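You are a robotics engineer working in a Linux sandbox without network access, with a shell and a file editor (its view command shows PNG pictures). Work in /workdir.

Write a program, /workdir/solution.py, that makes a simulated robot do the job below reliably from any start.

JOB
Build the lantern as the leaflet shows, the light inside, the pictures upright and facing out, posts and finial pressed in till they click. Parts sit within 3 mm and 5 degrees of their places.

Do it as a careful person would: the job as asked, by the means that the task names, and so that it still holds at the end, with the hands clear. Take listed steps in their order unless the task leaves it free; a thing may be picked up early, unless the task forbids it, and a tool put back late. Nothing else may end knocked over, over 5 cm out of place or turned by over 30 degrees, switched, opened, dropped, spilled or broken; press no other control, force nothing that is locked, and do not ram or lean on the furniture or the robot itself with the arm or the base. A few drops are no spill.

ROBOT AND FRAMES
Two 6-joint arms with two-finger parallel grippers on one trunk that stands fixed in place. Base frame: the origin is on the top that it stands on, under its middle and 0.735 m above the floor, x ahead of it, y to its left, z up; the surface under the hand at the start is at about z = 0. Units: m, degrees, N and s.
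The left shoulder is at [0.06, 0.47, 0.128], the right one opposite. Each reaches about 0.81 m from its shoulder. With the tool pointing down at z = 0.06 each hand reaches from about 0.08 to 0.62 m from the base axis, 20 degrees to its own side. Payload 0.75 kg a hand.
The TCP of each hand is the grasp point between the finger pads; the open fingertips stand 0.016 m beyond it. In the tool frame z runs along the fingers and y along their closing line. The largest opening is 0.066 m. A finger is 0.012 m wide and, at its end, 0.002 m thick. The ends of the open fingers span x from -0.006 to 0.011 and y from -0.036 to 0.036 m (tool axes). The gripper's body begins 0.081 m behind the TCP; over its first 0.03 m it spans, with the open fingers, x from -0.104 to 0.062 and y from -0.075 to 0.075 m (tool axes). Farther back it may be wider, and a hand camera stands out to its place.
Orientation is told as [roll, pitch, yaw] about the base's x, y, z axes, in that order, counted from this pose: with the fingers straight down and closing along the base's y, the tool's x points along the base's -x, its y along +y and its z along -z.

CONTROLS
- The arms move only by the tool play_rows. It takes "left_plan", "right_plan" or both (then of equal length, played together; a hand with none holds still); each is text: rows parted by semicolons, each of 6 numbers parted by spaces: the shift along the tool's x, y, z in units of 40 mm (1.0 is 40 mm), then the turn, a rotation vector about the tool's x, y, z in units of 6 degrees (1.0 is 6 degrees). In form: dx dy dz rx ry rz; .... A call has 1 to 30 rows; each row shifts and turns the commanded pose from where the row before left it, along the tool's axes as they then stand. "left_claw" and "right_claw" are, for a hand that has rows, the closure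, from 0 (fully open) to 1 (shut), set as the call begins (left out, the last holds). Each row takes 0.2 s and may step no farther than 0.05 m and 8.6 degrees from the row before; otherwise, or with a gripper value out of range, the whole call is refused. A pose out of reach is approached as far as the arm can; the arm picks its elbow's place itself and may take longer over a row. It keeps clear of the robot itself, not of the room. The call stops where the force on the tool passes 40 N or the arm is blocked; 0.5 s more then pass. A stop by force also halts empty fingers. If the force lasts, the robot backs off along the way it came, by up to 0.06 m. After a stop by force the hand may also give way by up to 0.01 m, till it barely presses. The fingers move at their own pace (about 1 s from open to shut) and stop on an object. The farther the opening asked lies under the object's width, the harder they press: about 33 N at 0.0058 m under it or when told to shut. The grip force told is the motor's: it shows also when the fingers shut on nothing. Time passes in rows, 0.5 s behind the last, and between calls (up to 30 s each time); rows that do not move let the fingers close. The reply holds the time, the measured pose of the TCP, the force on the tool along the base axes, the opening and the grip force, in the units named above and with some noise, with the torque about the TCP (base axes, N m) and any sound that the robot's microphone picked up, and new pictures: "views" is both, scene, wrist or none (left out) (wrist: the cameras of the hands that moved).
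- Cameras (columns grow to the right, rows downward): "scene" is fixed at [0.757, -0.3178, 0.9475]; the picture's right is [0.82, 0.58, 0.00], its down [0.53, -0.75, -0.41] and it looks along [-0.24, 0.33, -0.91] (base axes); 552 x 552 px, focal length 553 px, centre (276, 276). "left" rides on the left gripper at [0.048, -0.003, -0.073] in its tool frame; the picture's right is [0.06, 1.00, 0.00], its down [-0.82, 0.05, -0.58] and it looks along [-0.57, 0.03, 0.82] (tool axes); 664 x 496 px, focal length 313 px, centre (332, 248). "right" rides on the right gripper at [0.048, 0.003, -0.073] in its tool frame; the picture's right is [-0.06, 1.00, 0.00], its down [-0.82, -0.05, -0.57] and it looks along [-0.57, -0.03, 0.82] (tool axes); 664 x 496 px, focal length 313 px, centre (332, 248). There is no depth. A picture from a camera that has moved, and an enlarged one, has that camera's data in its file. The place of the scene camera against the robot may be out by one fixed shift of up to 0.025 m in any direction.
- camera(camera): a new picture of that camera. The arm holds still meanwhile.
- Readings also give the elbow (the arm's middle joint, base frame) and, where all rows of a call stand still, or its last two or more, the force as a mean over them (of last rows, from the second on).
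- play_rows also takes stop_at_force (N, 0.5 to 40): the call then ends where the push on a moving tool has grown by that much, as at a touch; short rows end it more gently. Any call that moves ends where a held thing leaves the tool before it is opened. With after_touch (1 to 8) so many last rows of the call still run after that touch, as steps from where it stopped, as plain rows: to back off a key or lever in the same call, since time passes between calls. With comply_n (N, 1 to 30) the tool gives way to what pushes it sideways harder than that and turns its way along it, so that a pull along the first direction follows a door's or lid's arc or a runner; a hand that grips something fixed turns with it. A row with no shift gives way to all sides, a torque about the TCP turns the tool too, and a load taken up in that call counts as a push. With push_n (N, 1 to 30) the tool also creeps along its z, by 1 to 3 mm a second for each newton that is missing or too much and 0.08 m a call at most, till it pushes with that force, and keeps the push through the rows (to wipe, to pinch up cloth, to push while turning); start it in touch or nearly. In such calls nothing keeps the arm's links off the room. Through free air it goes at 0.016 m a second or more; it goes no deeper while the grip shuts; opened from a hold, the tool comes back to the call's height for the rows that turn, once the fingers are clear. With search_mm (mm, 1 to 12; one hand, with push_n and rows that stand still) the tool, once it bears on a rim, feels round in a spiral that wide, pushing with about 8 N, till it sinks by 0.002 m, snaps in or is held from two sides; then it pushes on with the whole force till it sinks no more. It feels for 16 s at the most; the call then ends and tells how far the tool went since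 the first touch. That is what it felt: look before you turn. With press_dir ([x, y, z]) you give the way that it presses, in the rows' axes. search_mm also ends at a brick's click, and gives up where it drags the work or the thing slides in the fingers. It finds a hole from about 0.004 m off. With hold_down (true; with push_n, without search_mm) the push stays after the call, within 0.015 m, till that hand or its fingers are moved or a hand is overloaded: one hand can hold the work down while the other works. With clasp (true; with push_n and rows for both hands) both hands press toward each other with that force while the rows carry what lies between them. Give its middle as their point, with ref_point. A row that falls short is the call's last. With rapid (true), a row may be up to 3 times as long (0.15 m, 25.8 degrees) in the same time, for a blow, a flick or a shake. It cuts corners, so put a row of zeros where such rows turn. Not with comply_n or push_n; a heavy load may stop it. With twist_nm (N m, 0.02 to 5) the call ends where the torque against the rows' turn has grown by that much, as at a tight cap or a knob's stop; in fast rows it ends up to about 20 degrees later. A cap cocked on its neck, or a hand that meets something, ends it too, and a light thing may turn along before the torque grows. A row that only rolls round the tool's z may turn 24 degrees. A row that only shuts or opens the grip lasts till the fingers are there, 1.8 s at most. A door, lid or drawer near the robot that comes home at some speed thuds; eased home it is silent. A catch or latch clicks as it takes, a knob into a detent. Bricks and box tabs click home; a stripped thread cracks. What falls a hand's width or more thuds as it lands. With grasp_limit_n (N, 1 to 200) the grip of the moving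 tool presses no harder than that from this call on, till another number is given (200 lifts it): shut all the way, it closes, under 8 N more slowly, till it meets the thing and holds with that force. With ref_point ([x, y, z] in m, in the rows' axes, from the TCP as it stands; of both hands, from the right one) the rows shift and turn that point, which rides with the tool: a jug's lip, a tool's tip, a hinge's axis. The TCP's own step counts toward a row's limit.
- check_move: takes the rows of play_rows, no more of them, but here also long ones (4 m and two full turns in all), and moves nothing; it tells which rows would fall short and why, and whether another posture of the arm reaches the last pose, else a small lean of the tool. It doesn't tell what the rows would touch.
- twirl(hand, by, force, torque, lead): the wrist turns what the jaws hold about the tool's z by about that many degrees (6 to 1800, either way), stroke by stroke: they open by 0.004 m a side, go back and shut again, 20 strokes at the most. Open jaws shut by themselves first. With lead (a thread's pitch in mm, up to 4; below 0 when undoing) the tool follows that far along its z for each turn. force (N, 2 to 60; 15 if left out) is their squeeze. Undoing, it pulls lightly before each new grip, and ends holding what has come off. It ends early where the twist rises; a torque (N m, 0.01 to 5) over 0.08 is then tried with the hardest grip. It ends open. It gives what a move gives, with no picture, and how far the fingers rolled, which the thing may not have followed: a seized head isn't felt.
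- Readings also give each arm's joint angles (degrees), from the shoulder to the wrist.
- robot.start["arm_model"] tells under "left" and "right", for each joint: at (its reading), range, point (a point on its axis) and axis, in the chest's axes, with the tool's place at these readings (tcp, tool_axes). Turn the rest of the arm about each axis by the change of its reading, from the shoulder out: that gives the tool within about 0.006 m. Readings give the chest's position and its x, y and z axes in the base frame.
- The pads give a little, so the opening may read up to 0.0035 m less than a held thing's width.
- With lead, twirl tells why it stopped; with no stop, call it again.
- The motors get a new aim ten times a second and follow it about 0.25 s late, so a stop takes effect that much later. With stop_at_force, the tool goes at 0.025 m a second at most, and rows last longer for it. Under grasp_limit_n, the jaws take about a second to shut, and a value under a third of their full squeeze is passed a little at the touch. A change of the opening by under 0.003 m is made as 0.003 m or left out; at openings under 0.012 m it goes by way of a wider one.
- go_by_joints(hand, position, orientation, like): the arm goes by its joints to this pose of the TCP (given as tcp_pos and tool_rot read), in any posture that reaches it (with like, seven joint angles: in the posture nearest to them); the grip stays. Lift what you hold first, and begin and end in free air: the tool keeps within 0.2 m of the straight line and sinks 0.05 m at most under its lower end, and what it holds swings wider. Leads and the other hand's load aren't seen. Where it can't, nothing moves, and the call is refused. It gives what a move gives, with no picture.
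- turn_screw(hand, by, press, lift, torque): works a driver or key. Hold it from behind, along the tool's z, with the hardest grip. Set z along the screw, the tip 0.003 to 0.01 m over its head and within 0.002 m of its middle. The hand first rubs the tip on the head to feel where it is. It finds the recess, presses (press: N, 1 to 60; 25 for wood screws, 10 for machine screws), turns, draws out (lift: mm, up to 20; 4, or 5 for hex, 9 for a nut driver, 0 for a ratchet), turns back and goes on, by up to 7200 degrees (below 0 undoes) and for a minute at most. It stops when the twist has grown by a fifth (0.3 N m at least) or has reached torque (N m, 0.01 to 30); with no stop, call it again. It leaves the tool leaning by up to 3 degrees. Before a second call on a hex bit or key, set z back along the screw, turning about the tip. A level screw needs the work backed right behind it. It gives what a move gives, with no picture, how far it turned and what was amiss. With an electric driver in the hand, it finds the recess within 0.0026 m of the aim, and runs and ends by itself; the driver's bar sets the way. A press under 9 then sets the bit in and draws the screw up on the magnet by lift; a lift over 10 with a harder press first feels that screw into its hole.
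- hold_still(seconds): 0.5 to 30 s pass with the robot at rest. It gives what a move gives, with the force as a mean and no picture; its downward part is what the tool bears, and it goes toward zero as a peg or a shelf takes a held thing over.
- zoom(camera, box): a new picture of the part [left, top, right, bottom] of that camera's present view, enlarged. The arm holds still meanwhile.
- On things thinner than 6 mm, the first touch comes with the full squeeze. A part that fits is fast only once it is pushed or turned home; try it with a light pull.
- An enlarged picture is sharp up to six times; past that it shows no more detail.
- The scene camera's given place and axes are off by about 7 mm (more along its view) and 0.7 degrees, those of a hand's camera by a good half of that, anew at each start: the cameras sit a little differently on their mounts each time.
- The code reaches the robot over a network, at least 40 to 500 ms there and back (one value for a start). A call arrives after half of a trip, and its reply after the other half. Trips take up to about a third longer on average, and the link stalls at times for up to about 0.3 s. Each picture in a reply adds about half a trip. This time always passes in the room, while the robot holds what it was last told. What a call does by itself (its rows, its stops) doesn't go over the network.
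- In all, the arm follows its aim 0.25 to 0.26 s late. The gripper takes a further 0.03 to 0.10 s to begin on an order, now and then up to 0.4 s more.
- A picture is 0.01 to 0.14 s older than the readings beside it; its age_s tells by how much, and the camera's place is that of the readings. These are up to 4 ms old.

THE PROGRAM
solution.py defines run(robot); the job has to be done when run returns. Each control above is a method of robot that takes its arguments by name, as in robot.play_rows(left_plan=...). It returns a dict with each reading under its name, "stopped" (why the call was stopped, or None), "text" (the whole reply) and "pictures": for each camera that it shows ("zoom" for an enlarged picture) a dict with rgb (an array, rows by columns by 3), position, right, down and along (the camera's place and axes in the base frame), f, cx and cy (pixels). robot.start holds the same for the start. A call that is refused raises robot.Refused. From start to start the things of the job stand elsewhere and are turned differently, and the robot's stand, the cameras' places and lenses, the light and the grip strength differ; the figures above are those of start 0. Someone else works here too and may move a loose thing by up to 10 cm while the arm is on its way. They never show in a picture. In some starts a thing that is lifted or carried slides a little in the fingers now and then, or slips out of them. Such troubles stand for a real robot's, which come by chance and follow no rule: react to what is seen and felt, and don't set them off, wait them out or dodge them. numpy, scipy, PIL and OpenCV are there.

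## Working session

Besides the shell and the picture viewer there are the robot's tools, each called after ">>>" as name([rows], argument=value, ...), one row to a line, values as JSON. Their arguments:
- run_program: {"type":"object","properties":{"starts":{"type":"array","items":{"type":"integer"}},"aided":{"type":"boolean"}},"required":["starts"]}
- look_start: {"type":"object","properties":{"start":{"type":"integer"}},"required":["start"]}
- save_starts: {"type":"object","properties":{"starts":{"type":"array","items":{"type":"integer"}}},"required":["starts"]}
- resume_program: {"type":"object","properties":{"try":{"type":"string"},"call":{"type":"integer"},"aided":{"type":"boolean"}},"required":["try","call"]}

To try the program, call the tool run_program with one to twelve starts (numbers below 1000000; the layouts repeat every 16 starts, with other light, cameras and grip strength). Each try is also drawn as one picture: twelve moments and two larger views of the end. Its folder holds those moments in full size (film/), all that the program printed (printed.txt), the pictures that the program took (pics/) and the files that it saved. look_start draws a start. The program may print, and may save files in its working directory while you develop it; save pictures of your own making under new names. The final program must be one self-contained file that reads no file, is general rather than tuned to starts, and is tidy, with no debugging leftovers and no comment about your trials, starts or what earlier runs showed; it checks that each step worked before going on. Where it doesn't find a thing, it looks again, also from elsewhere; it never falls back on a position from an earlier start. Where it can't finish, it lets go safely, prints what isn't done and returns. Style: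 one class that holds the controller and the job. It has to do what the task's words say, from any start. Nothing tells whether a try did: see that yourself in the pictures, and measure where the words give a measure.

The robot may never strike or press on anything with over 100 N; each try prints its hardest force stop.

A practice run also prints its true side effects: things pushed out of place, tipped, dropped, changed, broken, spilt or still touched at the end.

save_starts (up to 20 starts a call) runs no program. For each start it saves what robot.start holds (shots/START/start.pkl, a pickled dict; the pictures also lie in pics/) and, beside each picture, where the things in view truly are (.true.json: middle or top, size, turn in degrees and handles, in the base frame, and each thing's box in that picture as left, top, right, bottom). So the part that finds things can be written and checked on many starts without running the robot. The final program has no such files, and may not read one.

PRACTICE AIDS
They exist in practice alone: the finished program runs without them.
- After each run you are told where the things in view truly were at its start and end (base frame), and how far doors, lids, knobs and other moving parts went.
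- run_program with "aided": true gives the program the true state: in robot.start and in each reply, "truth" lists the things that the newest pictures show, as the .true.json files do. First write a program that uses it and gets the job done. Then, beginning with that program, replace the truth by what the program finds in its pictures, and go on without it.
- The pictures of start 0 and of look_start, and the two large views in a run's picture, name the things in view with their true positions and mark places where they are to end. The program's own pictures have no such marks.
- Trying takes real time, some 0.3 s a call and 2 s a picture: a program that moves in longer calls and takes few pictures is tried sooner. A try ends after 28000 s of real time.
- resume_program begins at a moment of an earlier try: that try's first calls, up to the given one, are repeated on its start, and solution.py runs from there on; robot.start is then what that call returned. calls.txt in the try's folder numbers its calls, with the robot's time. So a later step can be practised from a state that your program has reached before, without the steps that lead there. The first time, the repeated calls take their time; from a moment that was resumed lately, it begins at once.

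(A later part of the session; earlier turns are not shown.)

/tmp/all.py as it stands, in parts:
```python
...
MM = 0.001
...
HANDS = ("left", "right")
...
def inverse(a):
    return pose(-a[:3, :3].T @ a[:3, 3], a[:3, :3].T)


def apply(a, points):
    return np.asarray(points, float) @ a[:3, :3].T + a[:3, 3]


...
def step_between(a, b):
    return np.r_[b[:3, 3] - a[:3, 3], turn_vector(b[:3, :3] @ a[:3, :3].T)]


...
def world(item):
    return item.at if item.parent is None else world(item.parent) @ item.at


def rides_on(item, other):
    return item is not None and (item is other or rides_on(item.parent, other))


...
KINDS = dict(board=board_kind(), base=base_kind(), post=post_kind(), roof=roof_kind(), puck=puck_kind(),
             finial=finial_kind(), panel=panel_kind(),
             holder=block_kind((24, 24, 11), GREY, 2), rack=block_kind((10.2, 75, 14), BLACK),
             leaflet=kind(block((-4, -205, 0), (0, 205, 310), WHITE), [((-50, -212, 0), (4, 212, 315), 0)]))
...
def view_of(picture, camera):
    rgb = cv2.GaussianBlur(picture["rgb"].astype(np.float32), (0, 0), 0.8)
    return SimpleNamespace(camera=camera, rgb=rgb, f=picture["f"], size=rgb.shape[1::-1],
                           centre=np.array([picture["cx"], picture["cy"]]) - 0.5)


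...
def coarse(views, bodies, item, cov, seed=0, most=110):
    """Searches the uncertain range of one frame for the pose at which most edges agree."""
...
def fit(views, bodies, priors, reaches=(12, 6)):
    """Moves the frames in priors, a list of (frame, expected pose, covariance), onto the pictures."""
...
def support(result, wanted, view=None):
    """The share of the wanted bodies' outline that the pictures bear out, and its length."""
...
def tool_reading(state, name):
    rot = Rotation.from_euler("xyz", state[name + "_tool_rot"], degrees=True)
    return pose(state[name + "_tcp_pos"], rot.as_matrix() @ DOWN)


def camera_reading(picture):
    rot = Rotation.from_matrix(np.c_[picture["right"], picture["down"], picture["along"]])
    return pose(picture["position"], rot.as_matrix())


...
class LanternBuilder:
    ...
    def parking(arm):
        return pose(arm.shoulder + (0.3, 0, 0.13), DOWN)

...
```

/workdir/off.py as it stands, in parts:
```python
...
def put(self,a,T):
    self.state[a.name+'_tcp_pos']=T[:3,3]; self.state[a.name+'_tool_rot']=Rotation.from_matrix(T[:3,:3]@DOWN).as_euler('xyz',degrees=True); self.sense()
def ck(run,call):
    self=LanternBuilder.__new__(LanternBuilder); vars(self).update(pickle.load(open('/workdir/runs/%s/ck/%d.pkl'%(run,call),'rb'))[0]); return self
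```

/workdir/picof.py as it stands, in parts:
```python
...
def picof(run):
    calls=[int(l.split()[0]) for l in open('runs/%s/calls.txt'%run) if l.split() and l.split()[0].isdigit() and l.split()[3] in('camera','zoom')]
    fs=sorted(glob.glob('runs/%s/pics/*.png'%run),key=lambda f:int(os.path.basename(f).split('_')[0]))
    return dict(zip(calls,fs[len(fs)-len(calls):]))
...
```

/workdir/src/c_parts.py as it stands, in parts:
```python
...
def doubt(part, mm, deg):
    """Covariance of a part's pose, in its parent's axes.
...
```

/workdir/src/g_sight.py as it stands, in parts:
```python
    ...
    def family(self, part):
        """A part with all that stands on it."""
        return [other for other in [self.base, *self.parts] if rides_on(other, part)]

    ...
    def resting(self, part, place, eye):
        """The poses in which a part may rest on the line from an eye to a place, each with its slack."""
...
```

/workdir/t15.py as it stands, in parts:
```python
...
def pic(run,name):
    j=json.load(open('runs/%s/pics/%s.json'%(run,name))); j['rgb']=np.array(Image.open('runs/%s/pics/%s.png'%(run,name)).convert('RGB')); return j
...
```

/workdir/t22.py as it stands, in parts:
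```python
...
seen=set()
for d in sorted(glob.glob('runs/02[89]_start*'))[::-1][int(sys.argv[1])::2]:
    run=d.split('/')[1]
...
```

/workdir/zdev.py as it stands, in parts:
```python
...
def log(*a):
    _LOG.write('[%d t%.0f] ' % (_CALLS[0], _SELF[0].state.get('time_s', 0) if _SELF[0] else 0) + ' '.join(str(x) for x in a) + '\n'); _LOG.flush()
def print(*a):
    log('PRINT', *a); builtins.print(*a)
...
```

```bash
cd /workdir && cat src/h_hand.py
```

```text
    # ------------------------------------------------------------ choosing how to hold a part

    def leaving(self, space, tool):
        """The cost and the shift by which the open hand comes and goes: along the fingers, or else straight up."""
        for extra, shift in ((0, -tool[:3, 2] * BACK), (1, Z * BACK)):
            cost = extra + 0.2 * sum(self.cost(space, shifted(tool, shift * share)) for share in (0.5, 1))
            if cost < np.inf:
                return cost, shift
        return np.inf, -tool[:3, 2] * BACK

    def visit_cost(self, space, tool, rise):
        """The cost of a tool pose with its ways in and out, empty and laden."""
        total = self.cost(space, tool)
        if total < np.inf:
            total += 0.7 * self.cost(space, shifted(tool, Z * rise))
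        return total + self.leaving(space, tool)[0] if total < np.inf else total

    def space_round(self, arm, part, opening):
        """The room for a hand that opens or shuts round a part, the other arm aside."""
        space = self.space(arm, [part], part.width + opening, held=False, others=[])
        space.balls = np.vstack([space.balls, *finger_pair(part.width)])
        return space

    def grips(self, part):
        """The grips of both hands in which nothing but the fingertips comes near the part."""
        boxes, balls = boxes_of([node(part.name, np.eye(4), boxes=part.boxes)]), hand_balls(part.width + OPENING)
        return [(arm, dislike, grip) for dislike, grip in GRIPS[part.name] for arm in self.arms
                if gaps(placed(grip, balls), boxes, table=False).min() > 0.5 * MM]

    def holds(self, part, at, opening, grips=None, rise=LIFT):
        """The ways to hold a part at a pose, best first; `grips` are (arm, cost so far, tool pose on the part)."""
        spaces = {arm.name: self.space_round(arm, part, opening) for arm in self.arms}
        alike = [at @ pose(rot=about_z(2 * np.pi * k / part.turns)) for k in range(part.turns)]
        found = []
        for arm, so_far, grip in sorted(self.grips(part) if grips is None else grips, key=lambda g: g[1]):
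            if any(so_far > hold.cost + 4 for hold in found):
                break
            cost, turned = min(((self.visit_cost(spaces[arm.name], p @ grip, rise), p) for p in alike),
                               key=FIRST)
            if cost < np.inf:
                found.append(SimpleNamespace(cost=cost + so_far, arm=arm, grip=grip, at=turned, then=None))
        return sorted(found, key=COST)

    def endings(self, part, seat, grips=None):
        """The ways to hold a part that bring it into a seat of the base."""
        short = SLIDE if part.name == "panel" else 0
        return self.holds(part, shifted(world(self.base) @ seat, Z * short), RELEASE, grips, part.entry + HOVER - short)

    def beginnings(self, part, onward=None):
        """The ways to hold a part where it is now, or those of them that are among the onward ones."""
        holder = self.holder(part)
        if holder:
            return [SimpleNamespace(cost=0, arm=holder, grip=inverse(part.at), at=world(part), then=None)]
        return self.holds(part, world(part), OPENING, onward and [(h.arm, h.cost, h.grip) for h in onward])

    def holder(self, part):
        return next((arm for arm in self.arms if arm.held is part), None)

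    def stages(self, part):
        """Poses on free patches of the board, in which the part could be laid down to be gripped anew."""
        boxes, (tilt, height, *_) = self.space(self.arms[0], without=[part, self.board]).boxes, part.rests[0]
        grid = itertools.product(np.arange(-0.11, 0.12, 0.03), np.arange(-0.26, 0.27, 0.03), [(height + 2) * MM])
        spots = apply(self.board.at, list(grid))
        room = gaps(np.c_[spots, np.zeros(len(spots))], boxes, table=False) - part.radius
        order = np.argsort(cdist(spots, [arm.shoulder for arm in self.arms]).min(axis=1) - 10 * np.minimum(room, 0.035))
        chosen = []
        for spot in spots[order][room[order] > 0.012]:
            if all(np.linalg.norm(spot - other) > 0.08 for other in chosen):
                chosen.append(spot)
        return [pose(spot, about_z(yaw * DEG) @ about_y(tilt * DEG)) @ pose(-part.middle)
                for spot in chosen[:8] for yaw in (ALL_ROUND if tilt else [0])]

    def by_stage(self, part, firsts, stages):
        """Holds that lay the part down at one of the stages, (pose, cost from there on); `then` is that pose."""
        ways = []
        for stage, onward in stages:
            for laid in self.holds(part, stage, RELEASE, [(h.arm, h.cost, h.grip) for h in firsts[:6]])[:1]:
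                first = next(h for h in firsts if h.grip is laid.grip and h.arm is laid.arm)
                ways.append(SimpleNamespace(**vars(first) | dict(cost=laid.cost + onward + DETOUR, then=laid.at)))
        return sorted(ways, key=COST)

    def rated(self, part, stages, endings):
        """The best few stages, each with the cost of bringing the part on from there."""
        grips = [(h.arm, h.cost, h.grip) for h in endings[:10]]
        rated = [(stage, hold.cost) for stage in stages for hold in self.holds(part, stage, OPENING, grips)[:1]]
        return sorted(rated, key=lambda pair: pair[1])[:24]

    def by_hand(self, part, firsts, onward):
        """Holds from which the other hand can take the part over in an onward hold; `then` is that hold."""
        balls, ways = hand_balls(part.width + OPENING), []
        taken = [(hold, placed(hold.grip, balls)) for hold in sorted(onward, key=COST)]
        for first in firsts:
            giver, best = placed(first.grip, balls), None
            for hold, taker in taken:
                if best and best[0] <= hold.cost:
                    break
                if hold.arm is not first.arm and first.grip[:3, 2] @ hold.grip[:3, 2] < 0.6:
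                    apart = gap_between(giver, taker)
                    cost = hold.cost + 2 * np.clip(1 - (apart - 0.014) / 0.012, 0, 1) ** 2
                    if apart > 0.014 and not (best and best[0] <= cost):
                        best = cost, hold
            if best:
                ways.append(SimpleNamespace(**vars(first) | dict(cost=first.cost + best[0] + DETOUR, then=best[1])))
        return sorted(ways, key=COST)

    def plan(self, part, seat):
        """The first hold of the best way to bring a part into a seat, or None."""
        endings, holder = self.endings(part, seat), self.holder(part)
        if holder:
            ways = self.endings(part, seat, [(holder, 0, inverse(part.at))])
        else:
            ways = self.beginnings(part, endings) if endings else []
        if not ways or ways[0].cost > (PLAIN + 2 * DETOUR if holder else PLAIN):
            firsts = self.beginnings(part)
            if part.name == "panel":
                anyhow = [SimpleNamespace(cost=cost, arm=arm, grip=grip) for arm, cost, grip in self.grips(part)[::3]]
                ways += self.by_hand(part, firsts, endings + self.by_hand(part, anyhow, endings))
            elif firsts:
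                ways += self.by_stage(part, firsts, self.rated(part, self.stages(part), endings))
        return min(ways, key=COST, default=None)

    def meeting(self, giver, taker, grip):
        """A pose in the air at which one hand can take a part, in this grip, from the other."""
        part, tries = giver.held, []
        grips = (giver, inverse(part.at)), (taker, grip)
        places = self.dice.uniform((0.36, -0.1, 0.18), (0.52, 0.1, 0.32), (6000, 3))
        for place, rot in zip(places, Rotation.random(len(places), random_state=0).as_matrix()):
            at = pose(place, rot) @ pose(-part.middle)
            qs = [joints_for(arm.shoulder, at @ on_part) for arm, on_part in grips]
            if all(in_range(q, 6 * DEG) for q in qs):
                rising = sum((1 + (at @ on_part)[2, 2]) ** 2 for _, on_part in grips)
                tries.append((sum(strain(q) + 0.5 * span(arm.q, q) for q, (arm, _) in zip(qs, grips)) + rising, at))
        for _, at in sorted(tries, key=FIRST)[:200]:
            poses = [(arm, at @ on_part @ pose(-Z * back)) for arm, on_part in grips for back in (0, BACK)]
            links = [self.filled(arm, tool)[-10:] for arm, tool in poses[::2]]
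            costs = (self.cost(self.space(arm, others=[]), tool, 0.03, 0.04) for arm, tool in poses)
            if gap_between(*links) > 0.03 and all(cost < 3 for cost in costs):
                return at
        raise RuntimeError("the hands cannot meet")

    # ------------------------------------------------------------ taking and letting go

    @staticmethod
    def hang(part, parent):
        part.at, part.parent = inverse(world(parent)) @ world(part), parent

    def reach_for(self, arm, part, grip):
        """Brings the open fingers round a part, by sight."""
        tool, giver = world(part) @ grip, self.holder(part)
        away = self.leaving(self.space_round(arm, part, OPENING), tool)[1]
        if not giver:
            self.make_way(arm, [tool, shifted(tool, away), shifted(tool, Z * LIFT)])
        self.travel(arm, shifted(tool, away), **self.opening(arm, part.width + OPENING))
        cameras, part.tracked = self.all_cameras() if giver else [arm.camera, self.scene], True
        strays = LEANS if part.name == "panel" and not giver else STRAYS
        for share, doubts in ((0.35, strays), (0, [(0.7, 1), (2, 3)])):
            seen = self.sees(part, self.close_ups(part, cameras), doubts)
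            if not giver and (not seen or np.linalg.norm((world(part) @ grip - tool)[:3, 3]) > 0.012):
                part.lost = not seen
                raise RuntimeError(f"the {part.name} is not where it was")
            self.glide(arm, shifted(world(part) @ grip, away * share))
        for _ in range(2):
            if np.linalg.norm((world(part) @ grip - arm.tool.at)[:3, 3]) > 1.3 * MM:
                self.glide(arm, world(part) @ grip)

    @staticmethod
    def gripped(arm, part):
        return max(part.width - 5 * MM, 1 * MM) < arm.gap < part.width + 3 * MM

    def close_on(self, arm, part, grip):
        """Shuts the fingers, and hangs the part on the hand if they have stopped at its width."""
        self.rest(arm)
        self.claw(arm, 0)
        if not self.gripped(arm, part):
            self.withdraw(arm, part, OPENING)
            part.lost = part.parent is self.board
            raise RuntimeError(f"the fingers missed the {part.name}")
        self.hang(part, arm.tool)
        part.at = shifted(part.at, -Y * apply(part.at @ grip, PINCH)[1])
        arm.held = part

    def withdraw(self, arm, part, opening):
        self.claw(arm, part.width + opening)
        self.glide(arm, shifted(arm.tool.at, self.leaving(self.space_round(arm, part, opening), arm.tool.at)[1]))

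    def feel_hold(self, arm):
        """Tells from the opening of the fingers whether the part is still between them."""
        part = arm.held
        if not self.gripped(arm, part):
            self.hang(part, self.board)
            arm.held, part.lost = None, True
        return not part.lost

    def check_hold(self, arm, cameras, point=None):
        """Measures how a part lies in the hand; it may have slid, or slipped out."""
        part = arm.held
        views = self.close_ups(part, cameras, point)
        if not self.feel_hold(arm):
            raise RuntimeError(f"the {part.name} has left the hand")
        self.sees(part, views, SLIDES)

    def lift(self, arm):
        """Raises the held part till it is out of whatever it stood in."""
        balls, boxes, rise = placed(world(arm.held), part_balls(arm.held)), self.space(arm).boxes, LIFT
        while rise < 0.12 and gaps(balls + (0, 0, rise - 0.01, 0), boxes).min() < 0:
            rise += 0.01
        self.glide(arm, shifted(arm.tool.at, Z * rise), step=0.008)

    def take(self, arm, part, grip):
        self.reach_for(arm, part, grip)
        self.close_on(arm, part, grip)
        self.lift(arm)
        self.check_hold(arm, [arm.camera, self.scene])

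    def let_go(self, arm, parent=None):
        part, arm.held = arm.held, None
        part.seated = parent is self.base
        if parent:
            self.hang(part, parent)
        self.rest(arm)
        self.withdraw(arm, part, RELEASE)

    def hand_over(self, giver, taker, grip):
        part = giver.held
        tool = self.meeting(giver, taker, grip) @ inverse(part.at)
        self.make_way(giver, [tool])
        self.travel(giver, tool)
        self.rest(giver)
        self.check_hold(giver, [giver.camera, self.scene])
        self.reach_for(taker, part, grip)
        self.close_on(taker, part, grip)
        self.let_go(giver)
        self.check_hold(taker, self.all_cameras())

    def lay_down(self, arm, at):
        part = arm.held
        tool = at @ inverse(part.at)
        self.make_way(arm, [tool, tool @ pose(-Z * BACK), shifted(tool, Z * LIFT)])
        self.travel(arm, shifted(tool, Z * LIFT))
        for height, step in ((0.01, 0.012), (0, 0.004)):
            self.check_hold(arm, [arm.camera, self.scene])
            self.glide(arm, shifted(at, Z * height) @ inverse(part.at), step, free=height > 0)
        self.let_go(arm, self.board)

    def set_aside(self, arm, stages=()):
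        """Lays what the hand holds at the best of these rated stages, or else on any free patch of the board."""
        part, holds = arm.held, self.beginnings(arm.held)
        ways = self.by_stage(part, holds, stages) or self.by_stage(part, holds, [(at, 0) for at in self.stages(part)])
        if not ways:
            self.daring = min(self.daring + 2 * MM, DARING)
            raise RuntimeError(f"there is no room to put the {part.name} down")
        self.lay_down(arm, ways[0].then)

    def fetch(self, part, seat):
        """Gets the part into a hand that can bring it to the seat; returns that hand and the seat as turned for it."""
        for _ in range(6):
            hold, holder = self.plan(part, seat), self.holder(part)
            if hold is None:
                self.daring = min(self.daring + 2 * MM, DARING)
                raise RuntimeError(f"no grip brings the {part.name} to its place")
            if not holder:
                self.take(hold.arm, part, inverse(world(part)) @ hold.at @ hold.grip)
            elif hold.then is None:
                return holder, pose(seat[:3, 3], world(self.base)[:3, :3].T @ hold.at[:3, :3])
            elif part.name == "panel":
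                self.hand_over(holder, hold.then.arm, hold.then.grip)
            else:
                self.lay_down(holder, hold.then)
                self.review()
        raise RuntimeError(f"the {part.name} does not lie well in the hand")

    # ------------------------------------------------------------ setting a part in its seat

    def tool_for(self, arm, at):
        """The tool pose that has the held part at a pose on the base."""
        return world(self.base) @ at @ inverse(arm.held.at)

    def off_seat(self, part, seat):
        """How far a part is from a pose on the base: shift and turn, in that pose's axes."""
        return step_between(np.eye(4), inverse(world(self.base) @ seat) @ world(part))

    def gauge(self, arm, at):
        """Looks at the foot of the held part with all cameras, and tells how far it is from a pose on the base."""
        self.check_hold(arm, self.all_cameras(), np.zeros(3))
        return self.off_seat(arm.held, at)

    def carry(self, arm, seat):
        """Carries the held part over its seat, with the other hand watching."""
        part = arm.held
        over, entering = (self.tool_for(arm, shifted(seat, Z * height)) for height in (part.entry + HOVER, part.entry))
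        focus = apply(world(self.base), seat[:3, 3] + Z * part.entry)
        self.watch(self.other(arm), focus, [over, entering, entering @ pose(-Z * BACK)])
        self.travel(arm, over)
        self.gauge(arm, seat)

    def enter(self, arm, poses):
        """Rehearses the descent to the first of these poses on the base, then makes it and goes on through the rest."""
        for rehearsal in range(5):
            self.land(arm, self.tool_for(arm, poses[0]))
            if np.linalg.norm(self.gauge(arm, poses[0]) * (1, 1, 0.3, 0.02, 0.02, 0.02)) < (0.5 + 0.4 * rehearsal) * MM:
                break
        self.base.cov = self.base.cov + doubt(self.base, *JOLT)
        self.land(arm, self.tool_for(arm, poses[0]), [self.tool_for(arm, at) for at in poses[1:]])

    def set_in(self, arm, seat):
        """Lowers the held part into its seat, and presses a post or the finial till it clicks."""
        part = arm.held
        self.enter(arm, [shifted(seat, Z * height) for height in np.arange(part.entry + 0.004, -0.002, -0.002)])
        for force in (2, 6, 12, 18):
            self.press(arm, [force])
            off = self.gauge(arm, seat)
            if not 3 * MM < off[2] < part.entry - 1.5 * MM or np.linalg.norm(off[:2]) > 1.5 * MM:
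                break
        if not part.clicked and (off[2] > part.entry / 2 or np.linalg.norm(off[:2]) > 3 * MM):
            raise RuntimeError(f"the {part.name} caught on the rim")
        if part.name in CLICKING and not part.clicked:
            self.press(arm, range(12, part.push + 1, 4))
        self.let_go(arm, self.base)

    def slide_in(self, arm, seat):
        """Sets one corner of a panel into a groove, leans on that post till the other is in, and lets it down."""
        part = arm.held
        side = np.sign(apply(inverse(part.at), -Z * HAND)[1])
        corner, poses = Y * side * PANEL_SIZE[1] / 2 * MM, []
        for depth, inward, slant in PANEL_ENTRY:
            at = pose(corner + Z * (part.entry - depth * MM) - Y * side * inward * MM, turn(-X * side * slant * DEG))
            poses.append(seat @ at @ pose(-corner))
        self.enter(arm, poses)
        off = self.gauge(arm, seat)
        if off[2] + abs(off[3]) * PANEL_SIZE[1] / 2 * MM > part.entry - 3 * MM or abs(off[0]) > 2 * MM:
            raise RuntimeError("the panel caught on a post")
        for height in (0.055, SLIDE):
            self.glide(arm, self.tool_for(arm, shifted(seat, Z * height)), step=0.005, free=False)
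        self.let_go(arm, self.base)

    def inspect(self, part, seat):
        """Checks that a part which was let go in its seat sits there."""
        self.base.cov = self.base.cov + doubt(self.base, *JOLT)
        part.parent, part.at = self.base, seat
        seen = self.sees(part, self.close_ups(part, self.all_cameras()), SEATINGS)
        off = self.off_seat(part, seat)
        sits = seen and np.linalg.norm(off[:3] * (1, 1, 0.5)) < 2.5 * MM and np.linalg.norm(off[3:5]) < 4 * DEG
        if not sits and not part.clicked:
            part.seated, part.lost = False, not seen
            raise RuntimeError(f"the {part.name} does not sit in its place")
        part.at = seat

    def press_home(self, part):
        """Takes a post by its pin or the finial by its ball, so that the fingers cannot slide down, and presses."""
        grips = [(arm, leaning(tilt), over_ledge(part.ledge, tilt))
                 for tilt in range(-90, 91, 10) for arm in self.arms]
        for hold in self.holds(part, world(part), OPENING, grips)[:1]:
            self.reach_for(hold.arm, part, inverse(world(part)) @ hold.at @ hold.grip)
            self.rest(hold.arm)
            try:
                self.claw(hold.arm, 0)
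                self.press(hold.arm, (10, 20, 26, 31, 36, 44))
            finally:
                self.withdraw(hold.arm, part, RELEASE)

    def install(self, part, seat):
        """Brings a part into a seat of the base, and checks that it sits there."""
        self.fitting = part
        if part.lost or self.base.lost:
            raise RuntimeError(f"the {part.name if part.lost else 'base'} is not to be found")
        if not part.seated:
            arm, seat = self.fetch(part, seat)
            self.carry(arm, seat)
            (self.slide_in if part.name == "panel" else self.set_in)(arm, seat)
        self.inspect(part, seat)
        if part.name in CLICKING and not part.clicked:
            self.press_home(part)
            self.inspect(part, seat)
            if not part.clicked:
                raise RuntimeError(f"the {part.name} has not clicked")
```

```bash
cd /workdir && cat src/j_job.py; cat src/zdev.py src/zexp.py 2>/dev/null || cat zdev.py zexp.py
```

```text
    # ------------------------------------------------------------ the job

    def recover(self):
        """After a setback, gets the hands clear of everything."""
        self.shunned += [self.heading] if self.heading else []
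        for arm in self.arms:
            if arm.held and arm.held.clicked:
                self.let_go(arm, self.base)
            elif arm.held and self.feel_hold(arm) and world(arm.held)[2, 3] < 0.18:
                self.lift(arm)
        for arm in self.arms:
            if not arm.held:
                self.park(arm)

    def persist(self, step, *arguments):
        """Carries out a step, looking round before each try; tells whether it worked."""
        self.heading, self.shunned, self.daring = None, [], 0.0
        for attempt in range(TRIES):
            try:
                if attempt:
                    with contextlib.suppress(*SETBACKS):
                        self.recover()
                self.review()
                step(*arguments)
                return True
            except SETBACKS as setback:
                print(f"Setback: {setback}.")
        return False

    def survey(self):
        """Draws the arms back, and finds the kit, the hands and the loose parts."""
        for arm in self.arms:
            self.jump(arm, joints_for(arm.shoulder, shifted(arm.read, Z * 0.015)))
            self.drive(arm, arm.q + np.outer(eased(12), joints_for(arm.shoulder, self.parking(arm)) - arm.q))
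            self.rest(arm)
            self.calibrate_camera(arm)
        if not any(self.find_kit() for _ in range(3)):
            raise RuntimeError("the kit is not to be seen")
        for panel in self.panels:
            self.face_panel(panel)
        views = self.scene_views()
        for part in (self.roof, self.puck, self.finial):
            self.spot(part, views)
        with contextlib.suppress(*SETBACKS):
            self.find_hands()

    def steps(self):
        """The leaflet's steps: parts that are alike, and their seats on the base."""
        return [([self.puck], [pose(-Z * 10 * MM)]),
                (self.posts, [pose(np.r_[corner, 0] * MM) for corner in CORNERS]),
                (self.panels, [pose(rot=about_z(k * np.pi / 2)) @ pose(X * PITCH * MM) for k in range(4)]),
                ([self.roof], [pose(Z * POST_BODY * MM)]),
                ([self.finial], [pose(Z * (POST_BODY + ROOF_TOP + 0.7) * MM)])]

    def next_pair(self, parts, seats):
        """The number of the seat that is hardest to fill, and the part that suits it best."""
        if len(parts) == 1:
            return 0, parts[0]
        costs = np.array([[getattr(self.plan(part, seat), "cost", 99) for part in parts] for seat in seats])
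        hardest = costs.min(axis=1).argmax()
        return hardest, parts[costs[hardest].argmin()]

    @contextlib.contextmanager
    def imagined(self, steps):
        """For a while, has the model as it will be after these steps."""
        kept = [(part, part.parent, part.at) for part in self.parts]
        for parts, seats in steps:
            for part, seat in zip(parts, seats):
                part.parent, part.at = self.base, seat
        yield
        for part, parent, at in kept:
            part.parent, part.at = parent, at

    def keep_in_reach(self):
        """Moves the finial to a better place now, if the lantern would be in the way of taking it at the end."""
        *earlier, ((part,), (seat,)) = self.steps()
        if self.holder(part):
            self.set_aside(self.holder(part))
        if part.lost:
            return
        stages = self.stages(part)
        with self.imagined(earlier):
            later = getattr(self.plan(part, seat), "cost", np.inf)
            stages = [] if later < 2 * PLAIN else self.rated(part, stages, self.endings(part, seat))
        ways = self.by_stage(part, self.beginnings(part), stages) if stages else []
        if ways and ways[0].cost + 2 < later:
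            arm = ways[0].arm
            self.take(arm, part, inverse(world(part)) @ ways[0].at @ ways[0].grip)
            self.set_aside(arm, stages)

    def assemble(self):
        self.survey()
        for parts, seats in self.steps():
            if parts[0].name in ("post", "roof"):
                self.persist(self.keep_in_reach)
            while seats:
                number, part = self.next_pair([part for part in parts if not part.seated], seats)
                if not self.persist(self.install, part, seats.pop(number)) and not part.seated:
                    raise RuntimeError(f"the {part.name} could not be put in")

    def stand_clear(self):
        """Puts down whatever is still held, and draws both arms back."""
        for arm in self.arms:
            for _ in range(3):
                with contextlib.suppress(*SETBACKS):
                    self.recover()
                    if arm.held:
                        self.set_aside(arm)
                    self.park(arm)
                    break

    def fault(self, part):
        """What is amiss with a part at the end, if anything."""
        if not (part.seated and self.in_place(part)):
            return f"{part.name} not in place"
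        if part.name in CLICKING and not part.clicked:
            return f"{part.name} not clicked"
        return None

    def build(self):
        """Does the job, and says how it ended."""
        try:
            self.assemble()
        except SETBACKS as failure:
            print(f"Giving up: {failure}.")
        if self.things:
            self.stand_clear()
        faults = Counter(filter(None, map(self.fault, self.parts)))
        undone = ", ".join(f"{count} x {fault}" for fault, count in faults.items())
        print(f"Not done: {undone}." if undone else "The lantern is built.")


def run(robot):
    LanternBuilder(robot).build()


# ================= development hooks (not part of the final program) =================
import os, pickle, time, builtins, traceback
exec(open('/workdir/dev.py').read())
_LOG = open('log.txt', 'w'); _N = [0]; _T0 = time.time(); _SELF = [None]; _CALLS = [0]
def log(*a):
    _LOG.write('[%d t%.0f] ' % (_CALLS[0], _SELF[0].state.get('time_s', 0) if _SELF[0] else 0) + ' '.join(str(x) for x in a) + '\n'); _LOG.flush()
def print(*a):
    log('PRINT', *a); builtins.print(*a)
def p6(d): return '(%.1f %.1f %.1f | %.1f %.1f %.1f)' % (*(d[:3] / MM), *(d[3:] / DEG))
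def ppose(T): return '[%.1f %.1f %.1f | z %.2f %.2f %.2f y %.2f %.2f %.2f]' % (*(T[:3, 3] / MM), *T[:3, 2], *T[:3, 1])
def short(x):
    if isinstance(x, SimpleNamespace): return getattr(x, 'name', 'ns')
    if isinstance(x, np.ndarray) and x.shape == (4, 4): return ppose(x)
    if isinstance(x, (list, tuple)): return '[' + ','.join(short(v) for v in x[:4]) + ']'
    if isinstance(x, float): return '%.4g' % x
    if isinstance(x, np.ndarray): return str((x * 1000).round(1)) if x.size < 7 else 'arr'
    return str(x)
B = LanternBuilder
def wrap(name, after=None):
    f = getattr(B, name, None)
    if f is None: return
    def g(self, *a, **k):
        _SELF[0] = self
        if after is None: log('>', name, *[short(x) for x in a], *['%s=%s' % (n, short(v)) for n, v in k.items()])
        pre = {id(x): x.at.copy() for x in [m.tool for m in self.arms] + [self.scene] + self.things}
        r = f(self, *a, **k)
        if after: after(self, r, pre, *a, **k)
        elif r is not None: log('<', name, short(r))
        return r
    setattr(B, name, g)
def save_ov(r, tag):
    os.makedirs('ov', exist_ok=True); _N[0] += 1
    for k in range(len(r.scans)):
        cv2.imwrite('ov/%03d_%d_%s_%s.jpg' % (_N[0], k, r.scans[k].view.camera.name, tag), overlay(r, k), [cv2.IMWRITE_JPEG_QUALITY, 85])
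    return _N[0]
def a_measure(self, r, pre, views, *a, **k):
    n = save_ov(r, 'm')
    log('measure #%d' % n, ' '.join('%s:%.2f/%d' % (v.camera.name, *support(r, self.things, v)) for v in views), 'lantern %.2f/%d' % support(r, self.family(self.base)))
    for f in r.free:
        d = step_between(pre.get(id(f), f.at), f.at)
        if np.abs(d).max() > 1e-5 and (f is not self.scene or np.abs(d).max() > 1e-3):
            log('    ', f.name, 'moved', p6(d), 'sd', p6(np.sqrt(np.diag(f.cov))), *(['sup %.2f/%d' % support(r, [f]), ppose(world(f))] if f.mesh else []))
def a_call(self, r, pre, control, **k):
    _CALLS[0] += 1
    extra = {n: v for n, v in r.items() if n not in self.robot.start and n not in ('pictures', 'taken') and 'mean force' not in n and 'joints allow' not in n and 'of its own' not in n and 'stops so far' not in n}
    if r.get('stopped') or extra or 'reach' in r['text']: log('CALL', control, r.get('stopped'), extra, [l for l in r['text'].split('\n') if 'reach' in l])
def a_drive(self, r, pre, arm, path, *a, **k):
    log('  drive', arm.name, len(path), 'rows; miss deg', ((arm.q - path[-1]) / DEG).round(2), 'mm', ((chain(arm.shoulder, arm.q)[0] - chain(arm.shoulder, path[-1])[0])[:3, 3] / MM).round(1), 'q', (arm.q / DEG).round(0), 'F', arm.force)
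def a_settle(self, r, pre, arm, tool, point=PINCH, *a, **k):
    log('  settled', arm.name, p6(step_between(tool @ pose(point), arm.tool.at @ pose(point))))
def a_recognise(self, r, pre, part, place, views):
    q = fit(views, [b for b in self.bodies() if not rides_on(b, part)] + self.family(part), [(part, part.at, spread(.01, .01))], (6,))
    log('recognise #%d' % save_ov(q, part.name), part.name, len(views), place.round(3), '%.2f' % r, ppose(world(part)))
def a_claw(self, r, pre, arm, gap, **k): log('  claw', arm.name, '%.1f -> %.1f' % (gap / MM, arm.gap / MM), self.state[arm.name + '_finger_force'])
for _n, _a in dict(measure=a_measure, call=a_call, drive=a_drive, recognise=a_recognise, claw=a_claw).items(): wrap(_n, _a)
exec(open('/workdir/zexp.py').read())
def checkpoint(self, tag):
    os.makedirs('ck', exist_ok=True)
    pickle.dump(({**{k: v for k, v in vars(self).items() if k != 'robot'}, 'state': {k: v for k, v in self.state.items() if k != 'pictures'}}, _N[0]), open('ck/%d.pkl' % _CALLS[0], 'wb')); log('CHECKPOINT', tag, _CALLS[0])
def run(robot):
    self = B.__new__(B) if RESUME else B(robot); _SELF[0] = self
    try:
        if RESUME:
            self.robot = robot; self.state = dict(robot.start); log('resumed', list(robot.start))
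            state, _N[0] = pickle.load(open('/workdir/runs/%s/ck/%d.pkl' % RESUME, 'rb')); vars(self).update(state); self.state.update(robot.start); _CALLS[0] = RESUME[1]; self.sense()
        main(self)
    except Exception:
        log(traceback.format_exc()); print(traceback.format_exc().strip().split('\n')[-1])
    pickle.dump([(a.shoulder, a.sights, a.rests) for a in self.arms], open('arms.pkl', 'wb'))
    print('real %.0f s, cpu %.0f s' % (time.time() - _T0, time.process_time()))
RESUME=None
for _n in 'travel watch spot study glide land press take reach_for let_go hand_over lay_down carry enter press_home recover set_aside keep_in_reach'.split(): wrap(_n)
import sys
_inst=B.install
def _install(self,part,seat):
    checkpoint(self,part.name); log('=========== INSTALL',part.name,short(seat)); return _inst(self,part,seat)
B.install=_install
_off=B.off_seat
def _off_seat(self,part,seat):
    r=_off(self,part,seat); who=sys._getframe(1).f_code.co_name
    if who=='gauge': who=sys._getframe(2).f_code.co_name
    log('   '+dict(enter='MISS',set_in='IN',slide_in='IN',inspect='SEATED').get(who,who),p6(r)); return r
B.off_seat=_off_seat
_gl=glance
def glance(views,bodies,item,wanted):
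    r=_gl(views,bodies,item,wanted)
    if sys._getframe(1).f_code.co_name=='in_place' or r[1]<HIDDEN: log('glance',item.name,'%.2f/%d'%r)
    return r
_lk=lock_on
def lock_on(views,bodies,item,wanted,ranges,enough=0.8):
    r=_lk(views,bodies,item,wanted,ranges,enough); lv=[k for k,c in enumerate(ranges) if c is item.cov][0]
    if lv: log('   WIDE',item.name,lv,'%.2f'%r)
    return r
def a_face(self,r,pre,panel): log('FACE',ppose(panel.at))
wrap('face_panel',a_face)
def a_plan(self,r,pre,part,seat):
    if sys._getframe(2).f_code.co_name in('fetch','keep_in_reach'): log('  plan',part.name,r and '%s %.1f %s'%(r.arm.name,r.cost,'' if r.then is None else 'relay'))
wrap('plan',a_plan)
def main(self): self.build()
```

```bash
cd /workdir && cat off.py t15.py picof.py; grep -n "recognise\|> study\|> spot" runs/029_start50/log.txt | head -20; ls runs/029_start50/pics | head -30; diff src_029/g_sight.py src/g_sight.py; diff src_029/c_parts.py src/c_parts.py
```

```text
import glob,pickle,json,time,sys
open('/tmp/all.py','w').write(''.join(open(f).read() for f in sorted(glob.glob('/workdir/src/*.py')))); exec(compile(open('/tmp/all.py').read(),'/tmp/all.py','exec'))
exec(open('/workdir/dev.py').read())
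def log(*a): pass
def p6(d): return '(%.1f %.1f %.1f | %.1f %.1f %.1f)' % (*(d[:3] / MM), *(d[3:] / DEG))
def ppose(T): return '[%.1f %.1f %.1f | z %.2f %.2f %.2f y %.2f %.2f %.2f]' % (*(T[:3, 3] / MM), *T[:3, 2], *T[:3, 1])
def fake(n):
    S=pickle.load(open('/workdir/shots/%d/start.pkl'%n,'rb')); self=LanternBuilder(SimpleNamespace(start=S))
    T={}
    for f in glob.glob('/workdir/shots/%d/pics/*.true.json'%n):
        for t in json.load(open(f))['things']: T[t['name']]=t
    T.setdefault('lantern base',dict(centre=[.47,-.02,0])); self.board.at=pose((*T['lantern base']['centre'][:2],BOARD_TOP)); self.things=self.kit+[self.leaflet]
    if 'leaflet' in T: self.leaflet.at=inverse(self.board.at)@pose((*T['leaflet']['centre'][:2],0),about_z((T['leaflet']['yaw']-90)*DEG))@pose(X*.0955,about_y(-27.5*DEG))
    t=T['lantern roof']; self.roof.at=pose(t['centre'],about_z(t['yaw']*DEG))@pose(-Z*.019)
    t=T['light puck']; self.puck.at=pose(t['centre'],about_y(t['tilt']*DEG))@pose(-Z*.017)
    t=T.get('finial',dict(centre=[.5,.1,.02],yaw=0,tilt=90)); self.finial.at=pose(t['centre'],about_z((t['yaw']+90)*DEG)@about_y(t['tilt']*DEG))@pose(-Z*.009)
    self.things+=[self.roof,self.puck,self.finial]
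    for p in (self.roof,self.puck,self.finial): p.at=inverse(self.board.at)@p.at
    for a in self.arms: put(self,a,self.parking(a))
    return self
def put(self,a,T):
    self.state[a.name+'_tcp_pos']=T[:3,3]; self.state[a.name+'_tool_rot']=Rotation.from_matrix(T[:3,:3]@DOWN).as_euler('xyz',degrees=True); self.sense()
def ck(run,call):
    self=LanternBuilder.__new__(LanternBuilder); vars(self).update(pickle.load(open('/workdir/runs/%s/ck/%d.pkl'%(run,call),'rb'))[0]); return self
exec(open('off.py').read())
from PIL import Image
def pic(run,name):
    j=json.load(open('runs/%s/pics/%s.json'%(run,name))); j['rgb']=np.array(Image.open('runs/%s/pics/%s.png'%(run,name)).convert('RGB')); return j
if __name__=='__main__':
    run=sys.argv[1]
    import os
    s=ck(run,sorted(int(f[:-4]) for f in os.listdir('runs/%s/ck'%run))[0])
    print(json.load(open('runs/%s/pics/010_right.json'%run)))
    ims=[]
    for a,names in zip(s.arms,(['000_left','005_left'],['000_right','010_right'])):
        for f in a.fingers: f.at=pose(Y*f.side*.033)
        views=[view_of(pic(run,n),a.camera) for n in names]
        r=fit(views,a.fingers,[(a.camera,a.camera.at,spread(.001,.001))],(6,))
        print(a.name,support(r,a.fingers),(a.camera.at[:3,3]/MM).round(1))
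        ims+=[overlay(r,k,1) for k in range(2)]
    grid(ims,2,'v/cal.png')
import sys,glob,os
def picof(run):
    calls=[int(l.split()[0]) for l in open('runs/%s/calls.txt'%run) if l.split() and l.split()[0].isdigit() and l.split()[3] in('camera','zoom')]
    fs=sorted(glob.glob('runs/%s/pics/*.png'%run),key=lambda f:int(os.path.basename(f).split('_')[0]))
    return dict(zip(calls,fs[len(fs)-len(calls):]))
if __name__=='__main__':
    d=picof(sys.argv[1]); print(*[d[int(c)] for c in sys.argv[2:]])
7:[15 t12] > spot roof [ns,ns]
8:[16 t12] recognise #1 roof 1 [ 0.39 -0.24  0.03] 0.86 [379.6 -241.8 10.1 | z -0.01 -0.01 1.00 y 0.01 1.00 0.01]
9:[16 t12] > spot puck [ns,ns]
10:[17 t12] recognise #2 puck 1 [ 0.64 -0.02  0.03] 0.83 [635.4 -11.8 8.1 | z 0.28 -0.06 0.96 y 0.02 1.00 0.06]
11:[17 t12] > spot finial [ns,ns]
12:[18 t12] recognise #3 finial 1 [0.34 0.11 0.03] 0.99 [331.6 110.2 18.8 | z 0.97 0.23 0.09 y -0.24 0.97 0.07]
29:[26 t28] > study puck
35:[32 t39] recognise #7 puck 2 [ 0.64 -0.04  0.04] 0.93 [633.5 -33.5 7.8 | z 0.33 -0.00 0.94 y 0.00 1.00 0.00]
36:[32 t39] > study roof
42:[37 t46] recognise #9 roof 2 [ 0.38 -0.26  0.02] 0.93 [378.5 -263.0 10.4 | z -0.01 0.00 1.00 y 0.01 1.00 -0.00]
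43:[37 t46] > study finial
51:[42 t52] recognise #11 finial 2 [0.34 0.09 0.02] 0.97 [330.6 88.7 19.6 | z 0.97 0.26 -0.01 y -0.26 0.96 0.05]
000_left.json
000_left.png
000_right.json
000_right.png
000_scene.json
000_scene.png
005_left.json
005_left.png
010_right.json
010_right.png
011_zoom.json
011_zoom.png
012_zoom.json
012_zoom.png
013_zoom.json
013_zoom.png
014_zoom.json
014_zoom.png
015_zoom.json
015_zoom.png
016_zoom.json
016_zoom.png
017_zoom.json
017_zoom.png
018_zoom.json
018_zoom.png
019_zoom.json
019_zoom.png
021_zoom.json
021_zoom.png
224a225,234
>     def resting(self, part, place, eye):
>         """The poses in which a part may rest on the line from an eye to a place, each with its slack."""
>         inset = ((0.15, 0.3) - np.abs(apply(inverse(self.board.at), place)[:2])).min()
>         for floor in itertools.compress((0, BOARD_TOP), (inset < 0.015, inset > -0.015)):
>             for tilt, height, yaws, slack in part.rests:
>                 middle = place + (eye - place) * (floor + height * MM - place[2]) / (eye - place)[2]
>                 for yaw in yaws:
>                     at = pose(middle, about_z(yaw * DEG) @ about_y(tilt * DEG)) @ pose(-part.middle)
>                     yield inverse(self.board.at) @ at, slack
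> 
227c237
<         family, tries = self.family(part), []
---
>         family, part.tracked, wide, tries = self.family(part), True, 5 + 40 * part.radius, []
230,242c240,249
<         floor = BOARD_TOP * (np.abs(apply(inverse(self.board.at), place)[:2]) < (0.15, 0.3)).all()
<         ray = world(views[0].camera)[:3, 3] - place
<         for tilt, height, yaws in part.rests:
<             middle = place + ray * (floor + height * MM - place[2]) / ray[2]
<             for yaw in yaws:
<                 at = pose(middle, about_z(yaw * DEG) @ about_y(tilt * DEG)) @ pose(-part.middle)
<                 part.at = expected = inverse(self.board.at) @ at
<                 cov = doubt(part, 5 + 40 * part.radius, (10, 10, 14))
<                 coarse(views, bodies, part, cov)
<                 share, length = support(fit(views, bodies, [(part, expected, cov), *tools]), family)
<                 tries.append((evidence(share, length), share * (length > HIDDEN), part.at))
<                 for tool, at, _ in tools:
<                     tool.at = at
---
>         for expected, (mm, deg) in self.resting(part, place, world(views[0].camera)[:3, 3]):
>             part.at = expected
>             cov = doubt(part, (wide, wide, mm), (deg, deg, 14))
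>             coarse(views, bodies, part, cov)
>             share, length = support(fit(views, bodies, [(part, expected, cov), *tools]), family)
>             off = step_between(expected, part.at)
>             odds = evidence(share, length) - deg / 2 - off @ np.linalg.solve(cov, off) / 2
>             tries.append((odds, share * (length > HIDDEN), part.at))
>             for tool, at, _ in tools:
>                 tool.at = at
250,256c257,265
<         part.parent, part.lost = self.board, True
<         for view in views:
<             for place in self.blobs(view, part)[:4]:
<                 if self.recognise(part, place, [self.snap(view.camera, place, part.radius + 0.03)]) > SURE:
<                     self.things += self.family(part)
<                     part.lost = part.studied = False
<                     return
---
>         part.parent, part.lost, tries = self.board, True, []
>         for view, place in ((view, place) for view in views for place in self.blobs(view, part)[:4]):
>             tries.append((self.recognise(part, place, [self.snap(view.camera, place, part.radius + 0.03)]), part.at))
>             if tries[-1][0] > part.good:
>                 break
>         share, part.at = max(tries, key=FIRST, default=(0, part.at))
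>         if share > SURE:
>             self.things += self.family(part)
>             part.lost = part.studied = part.tracked = False
264c273
<         part.lost, part.studied = self.recognise(part, place, views) < FOUND, True
---
>         part.lost, part.studied = self.recognise(part, place, views) < SURE, True
7a8,9
> # The slack in a resting part's height (mm) and tilt (degrees).
> FLAT, LYING, LEANING = (0.3, 1), (0.8, 3), (5, 9)
14,16c16,18
<     middle and radius, the ways it can rest (tilt, height of the middle, yaws), the width at which it is gripped,
<     how many turns about its axis are alike, and how deep it enters its seat. One that clicks has the push (N)
<     that a grip on its sides can give, and the height of a ledge on which the fingertips can bear instead.
---
>     middle and radius, the ways it can rest (tilt, height of the middle, yaws, slack), the width at which it is
>     gripped, how many turns about its axis are alike, and how deep it enters its seat. One that clicks has the
>     push (N) that a grip on its sides can give, and the height of a ledge on which the fingertips can bear instead.
37c39,40
<                 patches={GREEN: 0.011}, good=0.85, middle=Z * 20 * MM, radius=0.09, rests=[(0, 38, ALL_ROUND)])
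---
>                 patches={GREEN: 0.011}, good=0.85, middle=Z * 20 * MM, radius=0.09,
>                 rests=[(0, 38, ALL_ROUND, FLAT)])
50c53,54
<                 rests=[(90, 8, ALL_ROUND), (80, 14, ALL_ROUND), (100, 14, ALL_ROUND), (0, 49, QUARTER_ROUND)],
---
>                 rests=[(90, 8, ALL_ROUND, LYING), (78, 15, ALL_ROUND, LEANING), (102, 15, ALL_ROUND, LEANING),
>                        (0, 51, QUARTER_ROUND, LYING)],
63c67,68
<                 patches={GREEN: 0.011}, good=0.85, middle=Z * 10 * MM, radius=0.075, rests=[(0, 10, QUARTER_ROUND)],
---
>                 patches={GREEN: 0.011}, good=0.85, middle=Z * 10 * MM, radius=0.075,
>                 rests=[(0, 10, QUARTER_ROUND, FLAT), (0, 12, QUARTER_ROUND, LEANING)],
70,71c75,76
<                 patches={GOLD: 2.5e-4, WHITE: 0.0018}, good=0.8, middle=Z * 28 * MM, radius=0.03,
<                 rests=[(0, 28, (0,)), (22, 31, ALL_ROUND[::2]), (90, 22, ALL_ROUND)],
---
>                 patches={GOLD: 2.5e-4, WHITE: 0.0018}, good=0.8, middle=Z * 20 * MM, radius=0.03,
>                 rests=[(0, 20, (0, 5), FLAT), (22, 25, ALL_ROUND[::2], LEANING), (90, 22, ALL_ROUND, LEANING)],
80c85
<                 rests=[(92, 9, ALL_ROUND), (70, 11, ALL_ROUND), (112, 11, ALL_ROUND)],
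---
>                 rests=[(91, 9, ALL_ROUND, LYING), (70, 11, ALL_ROUND, LEANING), (112, 11, ALL_ROUND, LEANING)],
92c97,98
<         patches={WHITE: 0.005}, good=0.9, middle=Z * 40 * MM, radius=0.05, rests=[(50, 27, ALL_ROUND)],
---
>         patches={WHITE: 0.005}, good=0.9, middle=Z * 40 * MM, radius=0.05,
>         rests=[(50, 27, ALL_ROUND, LEANING), (90, 1.5, ALL_ROUND, FLAT)],
114c120,123
<     """Covariance of a part's pose, in its parent's axes. The base stands flat, and round parts are not spun."""
---
>     """Covariance of a part's pose, in its parent's axes.
> 
>     The base stands flat, round parts are not spun, and what is held turns about the fingertips.
>     """
119c128,130
<     return keep @ spread(mm, deg) @ keep
---
>     if part.parent.name in HANDS:
>         keep = pivoted(part.at[:3, 3] - PINCH) @ keep
>     return keep @ spread(mm, deg) @ keep.T
130c141
< SLIDES = [((1, 0.4, 1), (1, 2, 1)), ((5, 0.4, 5), (1, 10, 5)), ((5, 1, 5), (12, 20, 12))]
---
> SLIDES = [((1, 0.5, 1), (1, 2, 1)), ((4, 0.6, 4), (2, 10, 4)), ((10, 1, 10), (10, 20, 10))]
```

```bash
cd /workdir && cat > t23.py <<'EOF'
# dumps every try of recognise (1 and 2 views) for the loose parts of runs 028/029
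exec(open('t15.py').read().split("if __name__")[0])
import os,re
from picof import picof
def tries_of(s,part,place,views):
    family, part.tracked, wide, tries = s.family(part), True, 5 + 40 * part.radius, []
    bodies = [body for body in s.bodies() if not rides_on(body, part)] + family
    tools = [(arm.tool, arm.tool.at, arm.tool.cov) for arm in s.arms if arm.camera is views[0].camera]
    for expected, (mm, deg) in s.resting(part, place, world(views[0].camera)[:3, 3]):
        part.at = expected
        cov = doubt(part, (wide, wide, mm), (deg, deg, 14))
        coarse(views, bodies, part, cov)
        share, length = support(fit(views, bodies, [(part, expected, cov), *tools]), family)
        off = step_between(expected, part.at)
        tries.append(dict(share=share,length=length,deg=deg,maha=off @ np.linalg.solve(cov, off),off=off,W=world(part),E=s.board.at@expected))
        for tool, at, _ in tools: tool.at = at
    return tries
out=[]
for d in sorted(glob.glob('runs/02[89]_start*'))[::-1][int(sys.argv[1])::2]:
    run=d.split('/')[1]; P=picof(run); name=lambda c: os.path.basename(P[int(c)])[:-4]
    cks=sorted(int(f[:-4]) for f in os.listdir('runs/%s/ck'%run))
    s=ck(run,cks[0])
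    for p in (s.puck,s.roof,s.finial): vars(p).update(KINDS[p.name])
    S={a.name:json.load(open('runs/%s/pics/000_%s.json'%(run,a.name))) for a in s.arms}
    for l in open(d+'/log.txt').read().split('\n'):
        m=re.match(r'\[(\d+) t\d+\] recognise #\d+ (\w+) (\d) \[(.*?)\] ([\d.]+) \[(.*?) \|',l)
        if not m or int(m[1])>cks[0]: continue
        for a in s.arms: put(s,a,s.parking(a))
        part=getattr(s,m[2]); ref=part.at; v=view_of(pic(run,name(m[1])),s.scene)
        cam=world(s.scene); ray=cam[:3,:3]@np.r_[(np.array(v.size)/2-v.centre)/v.f,1]; place=cam[:3,3]+ray*(0.025-cam[2,3])/ray[2]
        views=[v]
        if m[3]=='2':
            j=pic(run,name(int(m[1])-1)); C=camera_reading(j)
            arm=s.arms[0] if j.get('camera',j.get('name'))=='left' else s.arms[1] if j.get('camera',j.get('name'))=='right' else min(s.arms,key=lambda a:np.linalg.norm(place-a.shoulder))
            put(s,arm,C@inverse(s.mounts[arm.name]) if hasattr(s,'mounts') else C@inverse(inverse(tool0(run,arm.name))@camera_reading(S[arm.name])))
            views=[view_of(j,arm.camera),v]; place=apply(world(part),part.middle)+np.random.default_rng(0).normal(size=3)*2*MM
        t=time.time(); out.append(dict(run=run,part=part.name,n=int(m[3]),old=float(m[5]),ref=s.board.at@ref,tries=tries_of(s,part,place,views))); part.at=ref
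        print(run,part.name,m[3],m[5],'%.2f'%max(x['share'] for x in out[-1]['tries']),'%.0fs'%(time.time()-t),flush=True)
pickle.dump(out,open('v/tries%s.pkl'%sys.argv[1],'wb'))
EOF
cat runs/029_start50/pics/000_left.json | head -c 1200; echo; cat runs/029_start50/pics/031_zoom.json | head -c 900; echo; head -5 runs/029_start50/calls.txt; ls runs/029_start50
```

```text
{"position": [0.2756, 0.1372, 0.2974], "right": [-0.057, 0.9982, 0.0164], "down": [0.8251, 0.0378, 0.5637], "along": [0.5622, 0.0456, -0.8258], "f": 313.0, "cx": 332.0, "cy": 248.0, "age_s": 0.046}
{"position": [0.778, -0.2926, 1.1134], "right": [0.2332, 0.9724, 0.0], "down": [0.938, -0.2249, -0.2639], "along": [-0.2566, 0.0615, -0.9645], "f": 2490.3, "cx": -306.0, "cy": 702.0, "age_s": 0.032}
1 0.9 s go_by_joints
2 4.6 s play_rows
3 5.5 s play_rows
4 5.7 s camera
5 7.2 s go_by_joints
arms.pkl
calls.txt
ck
film
film.png
log.txt
ov
pics
printed.txt
solution.py
```

```bash
cd /workdir && python3 - <<'EOF'
s=open('t23.py').read()
a=s.index("            arm=s.arms[0] if"); b=s.index("            views=[view_of(j")
s=s[:a]+"            arm=min(s.arms,key=lambda a:np.linalg.norm(apply(world(part),part.middle)-a.shoulder)); put(s,arm,C@inverse(MOUNT[arm.name]))\n"+s[b:]
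s=s.replace("out=[]\n","out=[]; S0=pickle.load(open('shots/0/start.pkl','rb')); MOUNT={n:inverse(tool_reading(S0,n))@camera_reading(S0['pictures'][n]) for n in HANDS}\n",1)
open('t23.py','w').write(s)
EOF
export OMP_NUM_THREADS=1 OPENBLAS_NUM_THREADS=1; (timeout 560 python3 t23.py 0 > v/t23_0.txt 2>&1 &  timeout 560 python3 t23.py 1 > v/t23_1.txt 2>&1; wait); tail -n 40 v/t23_0.txt
```

```text
028_start46 roof 1 0.94 0.95 1s
028_start46 puck 1 0.43 0.42 2s
028_start46 puck 1 1.00 0.97 1s
028_start46 finial 1 0.98 1.00 2s
028_start46 puck 2 0.97 0.98 3s
028_start46 roof 2 0.96 0.96 1s
028_start46 finial 2 0.95 0.95 6s
028_start44 roof 1 0.95 0.99 1s
028_start44 puck 1 0.38 0.39 2s
028_start44 puck 1 1.00 0.98 1s
028_start44 finial 1 1.00 0.98 3s
028_start44 puck 2 0.92 0.92 3s
028_start44 roof 2 0.95 0.96 2s
028_start44 finial 2 0.98 0.50 6s
028_start42 roof 1 0.94 0.95 1s
028_start42 puck 1 0.60 0.52 1s
028_start42 finial 1 0.95 0.96 2s
028_start42 puck 2 0.43 0.27 4s
028_start42 roof 2 0.96 0.96 2s
028_start42 finial 2 0.98 0.96 3s
028_start40 roof 1 0.92 0.92 1s
028_start40 puck 1 0.38 0.35 2s
028_start40 puck 1 1.00 1.00 2s
028_start40 finial 1 0.98 1.00 3s
028_start40 puck 2 0.93 0.93 7s
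028_start40 roof 2 0.93 0.93 1s
028_start40 finial 2 0.93 0.92 7s
028_start36 roof 1 0.91 0.99 1s
028_start36 puck 1 0.45 0.46 1s
028_start36 puck 1 0.93 0.93 1s
028_start36 finial 1 0.89 0.86 2s
028_start36 puck 2 0.87 0.89 2s
028_start36 roof 2 0.94 0.96 3s
028_start36 finial 2 0.85 0.86 5s
028_start32 roof 1 0.94 0.94 0s
028_start32 puck 1 0.95 1.00 1s
028_start32 finial 1 1.00 1.00 1s
028_start32 puck 2 0.79 0.71 2s
028_start32 roof 2 0.96 0.96 2s
028_start32 finial 2 1.00 0.98 5s
```

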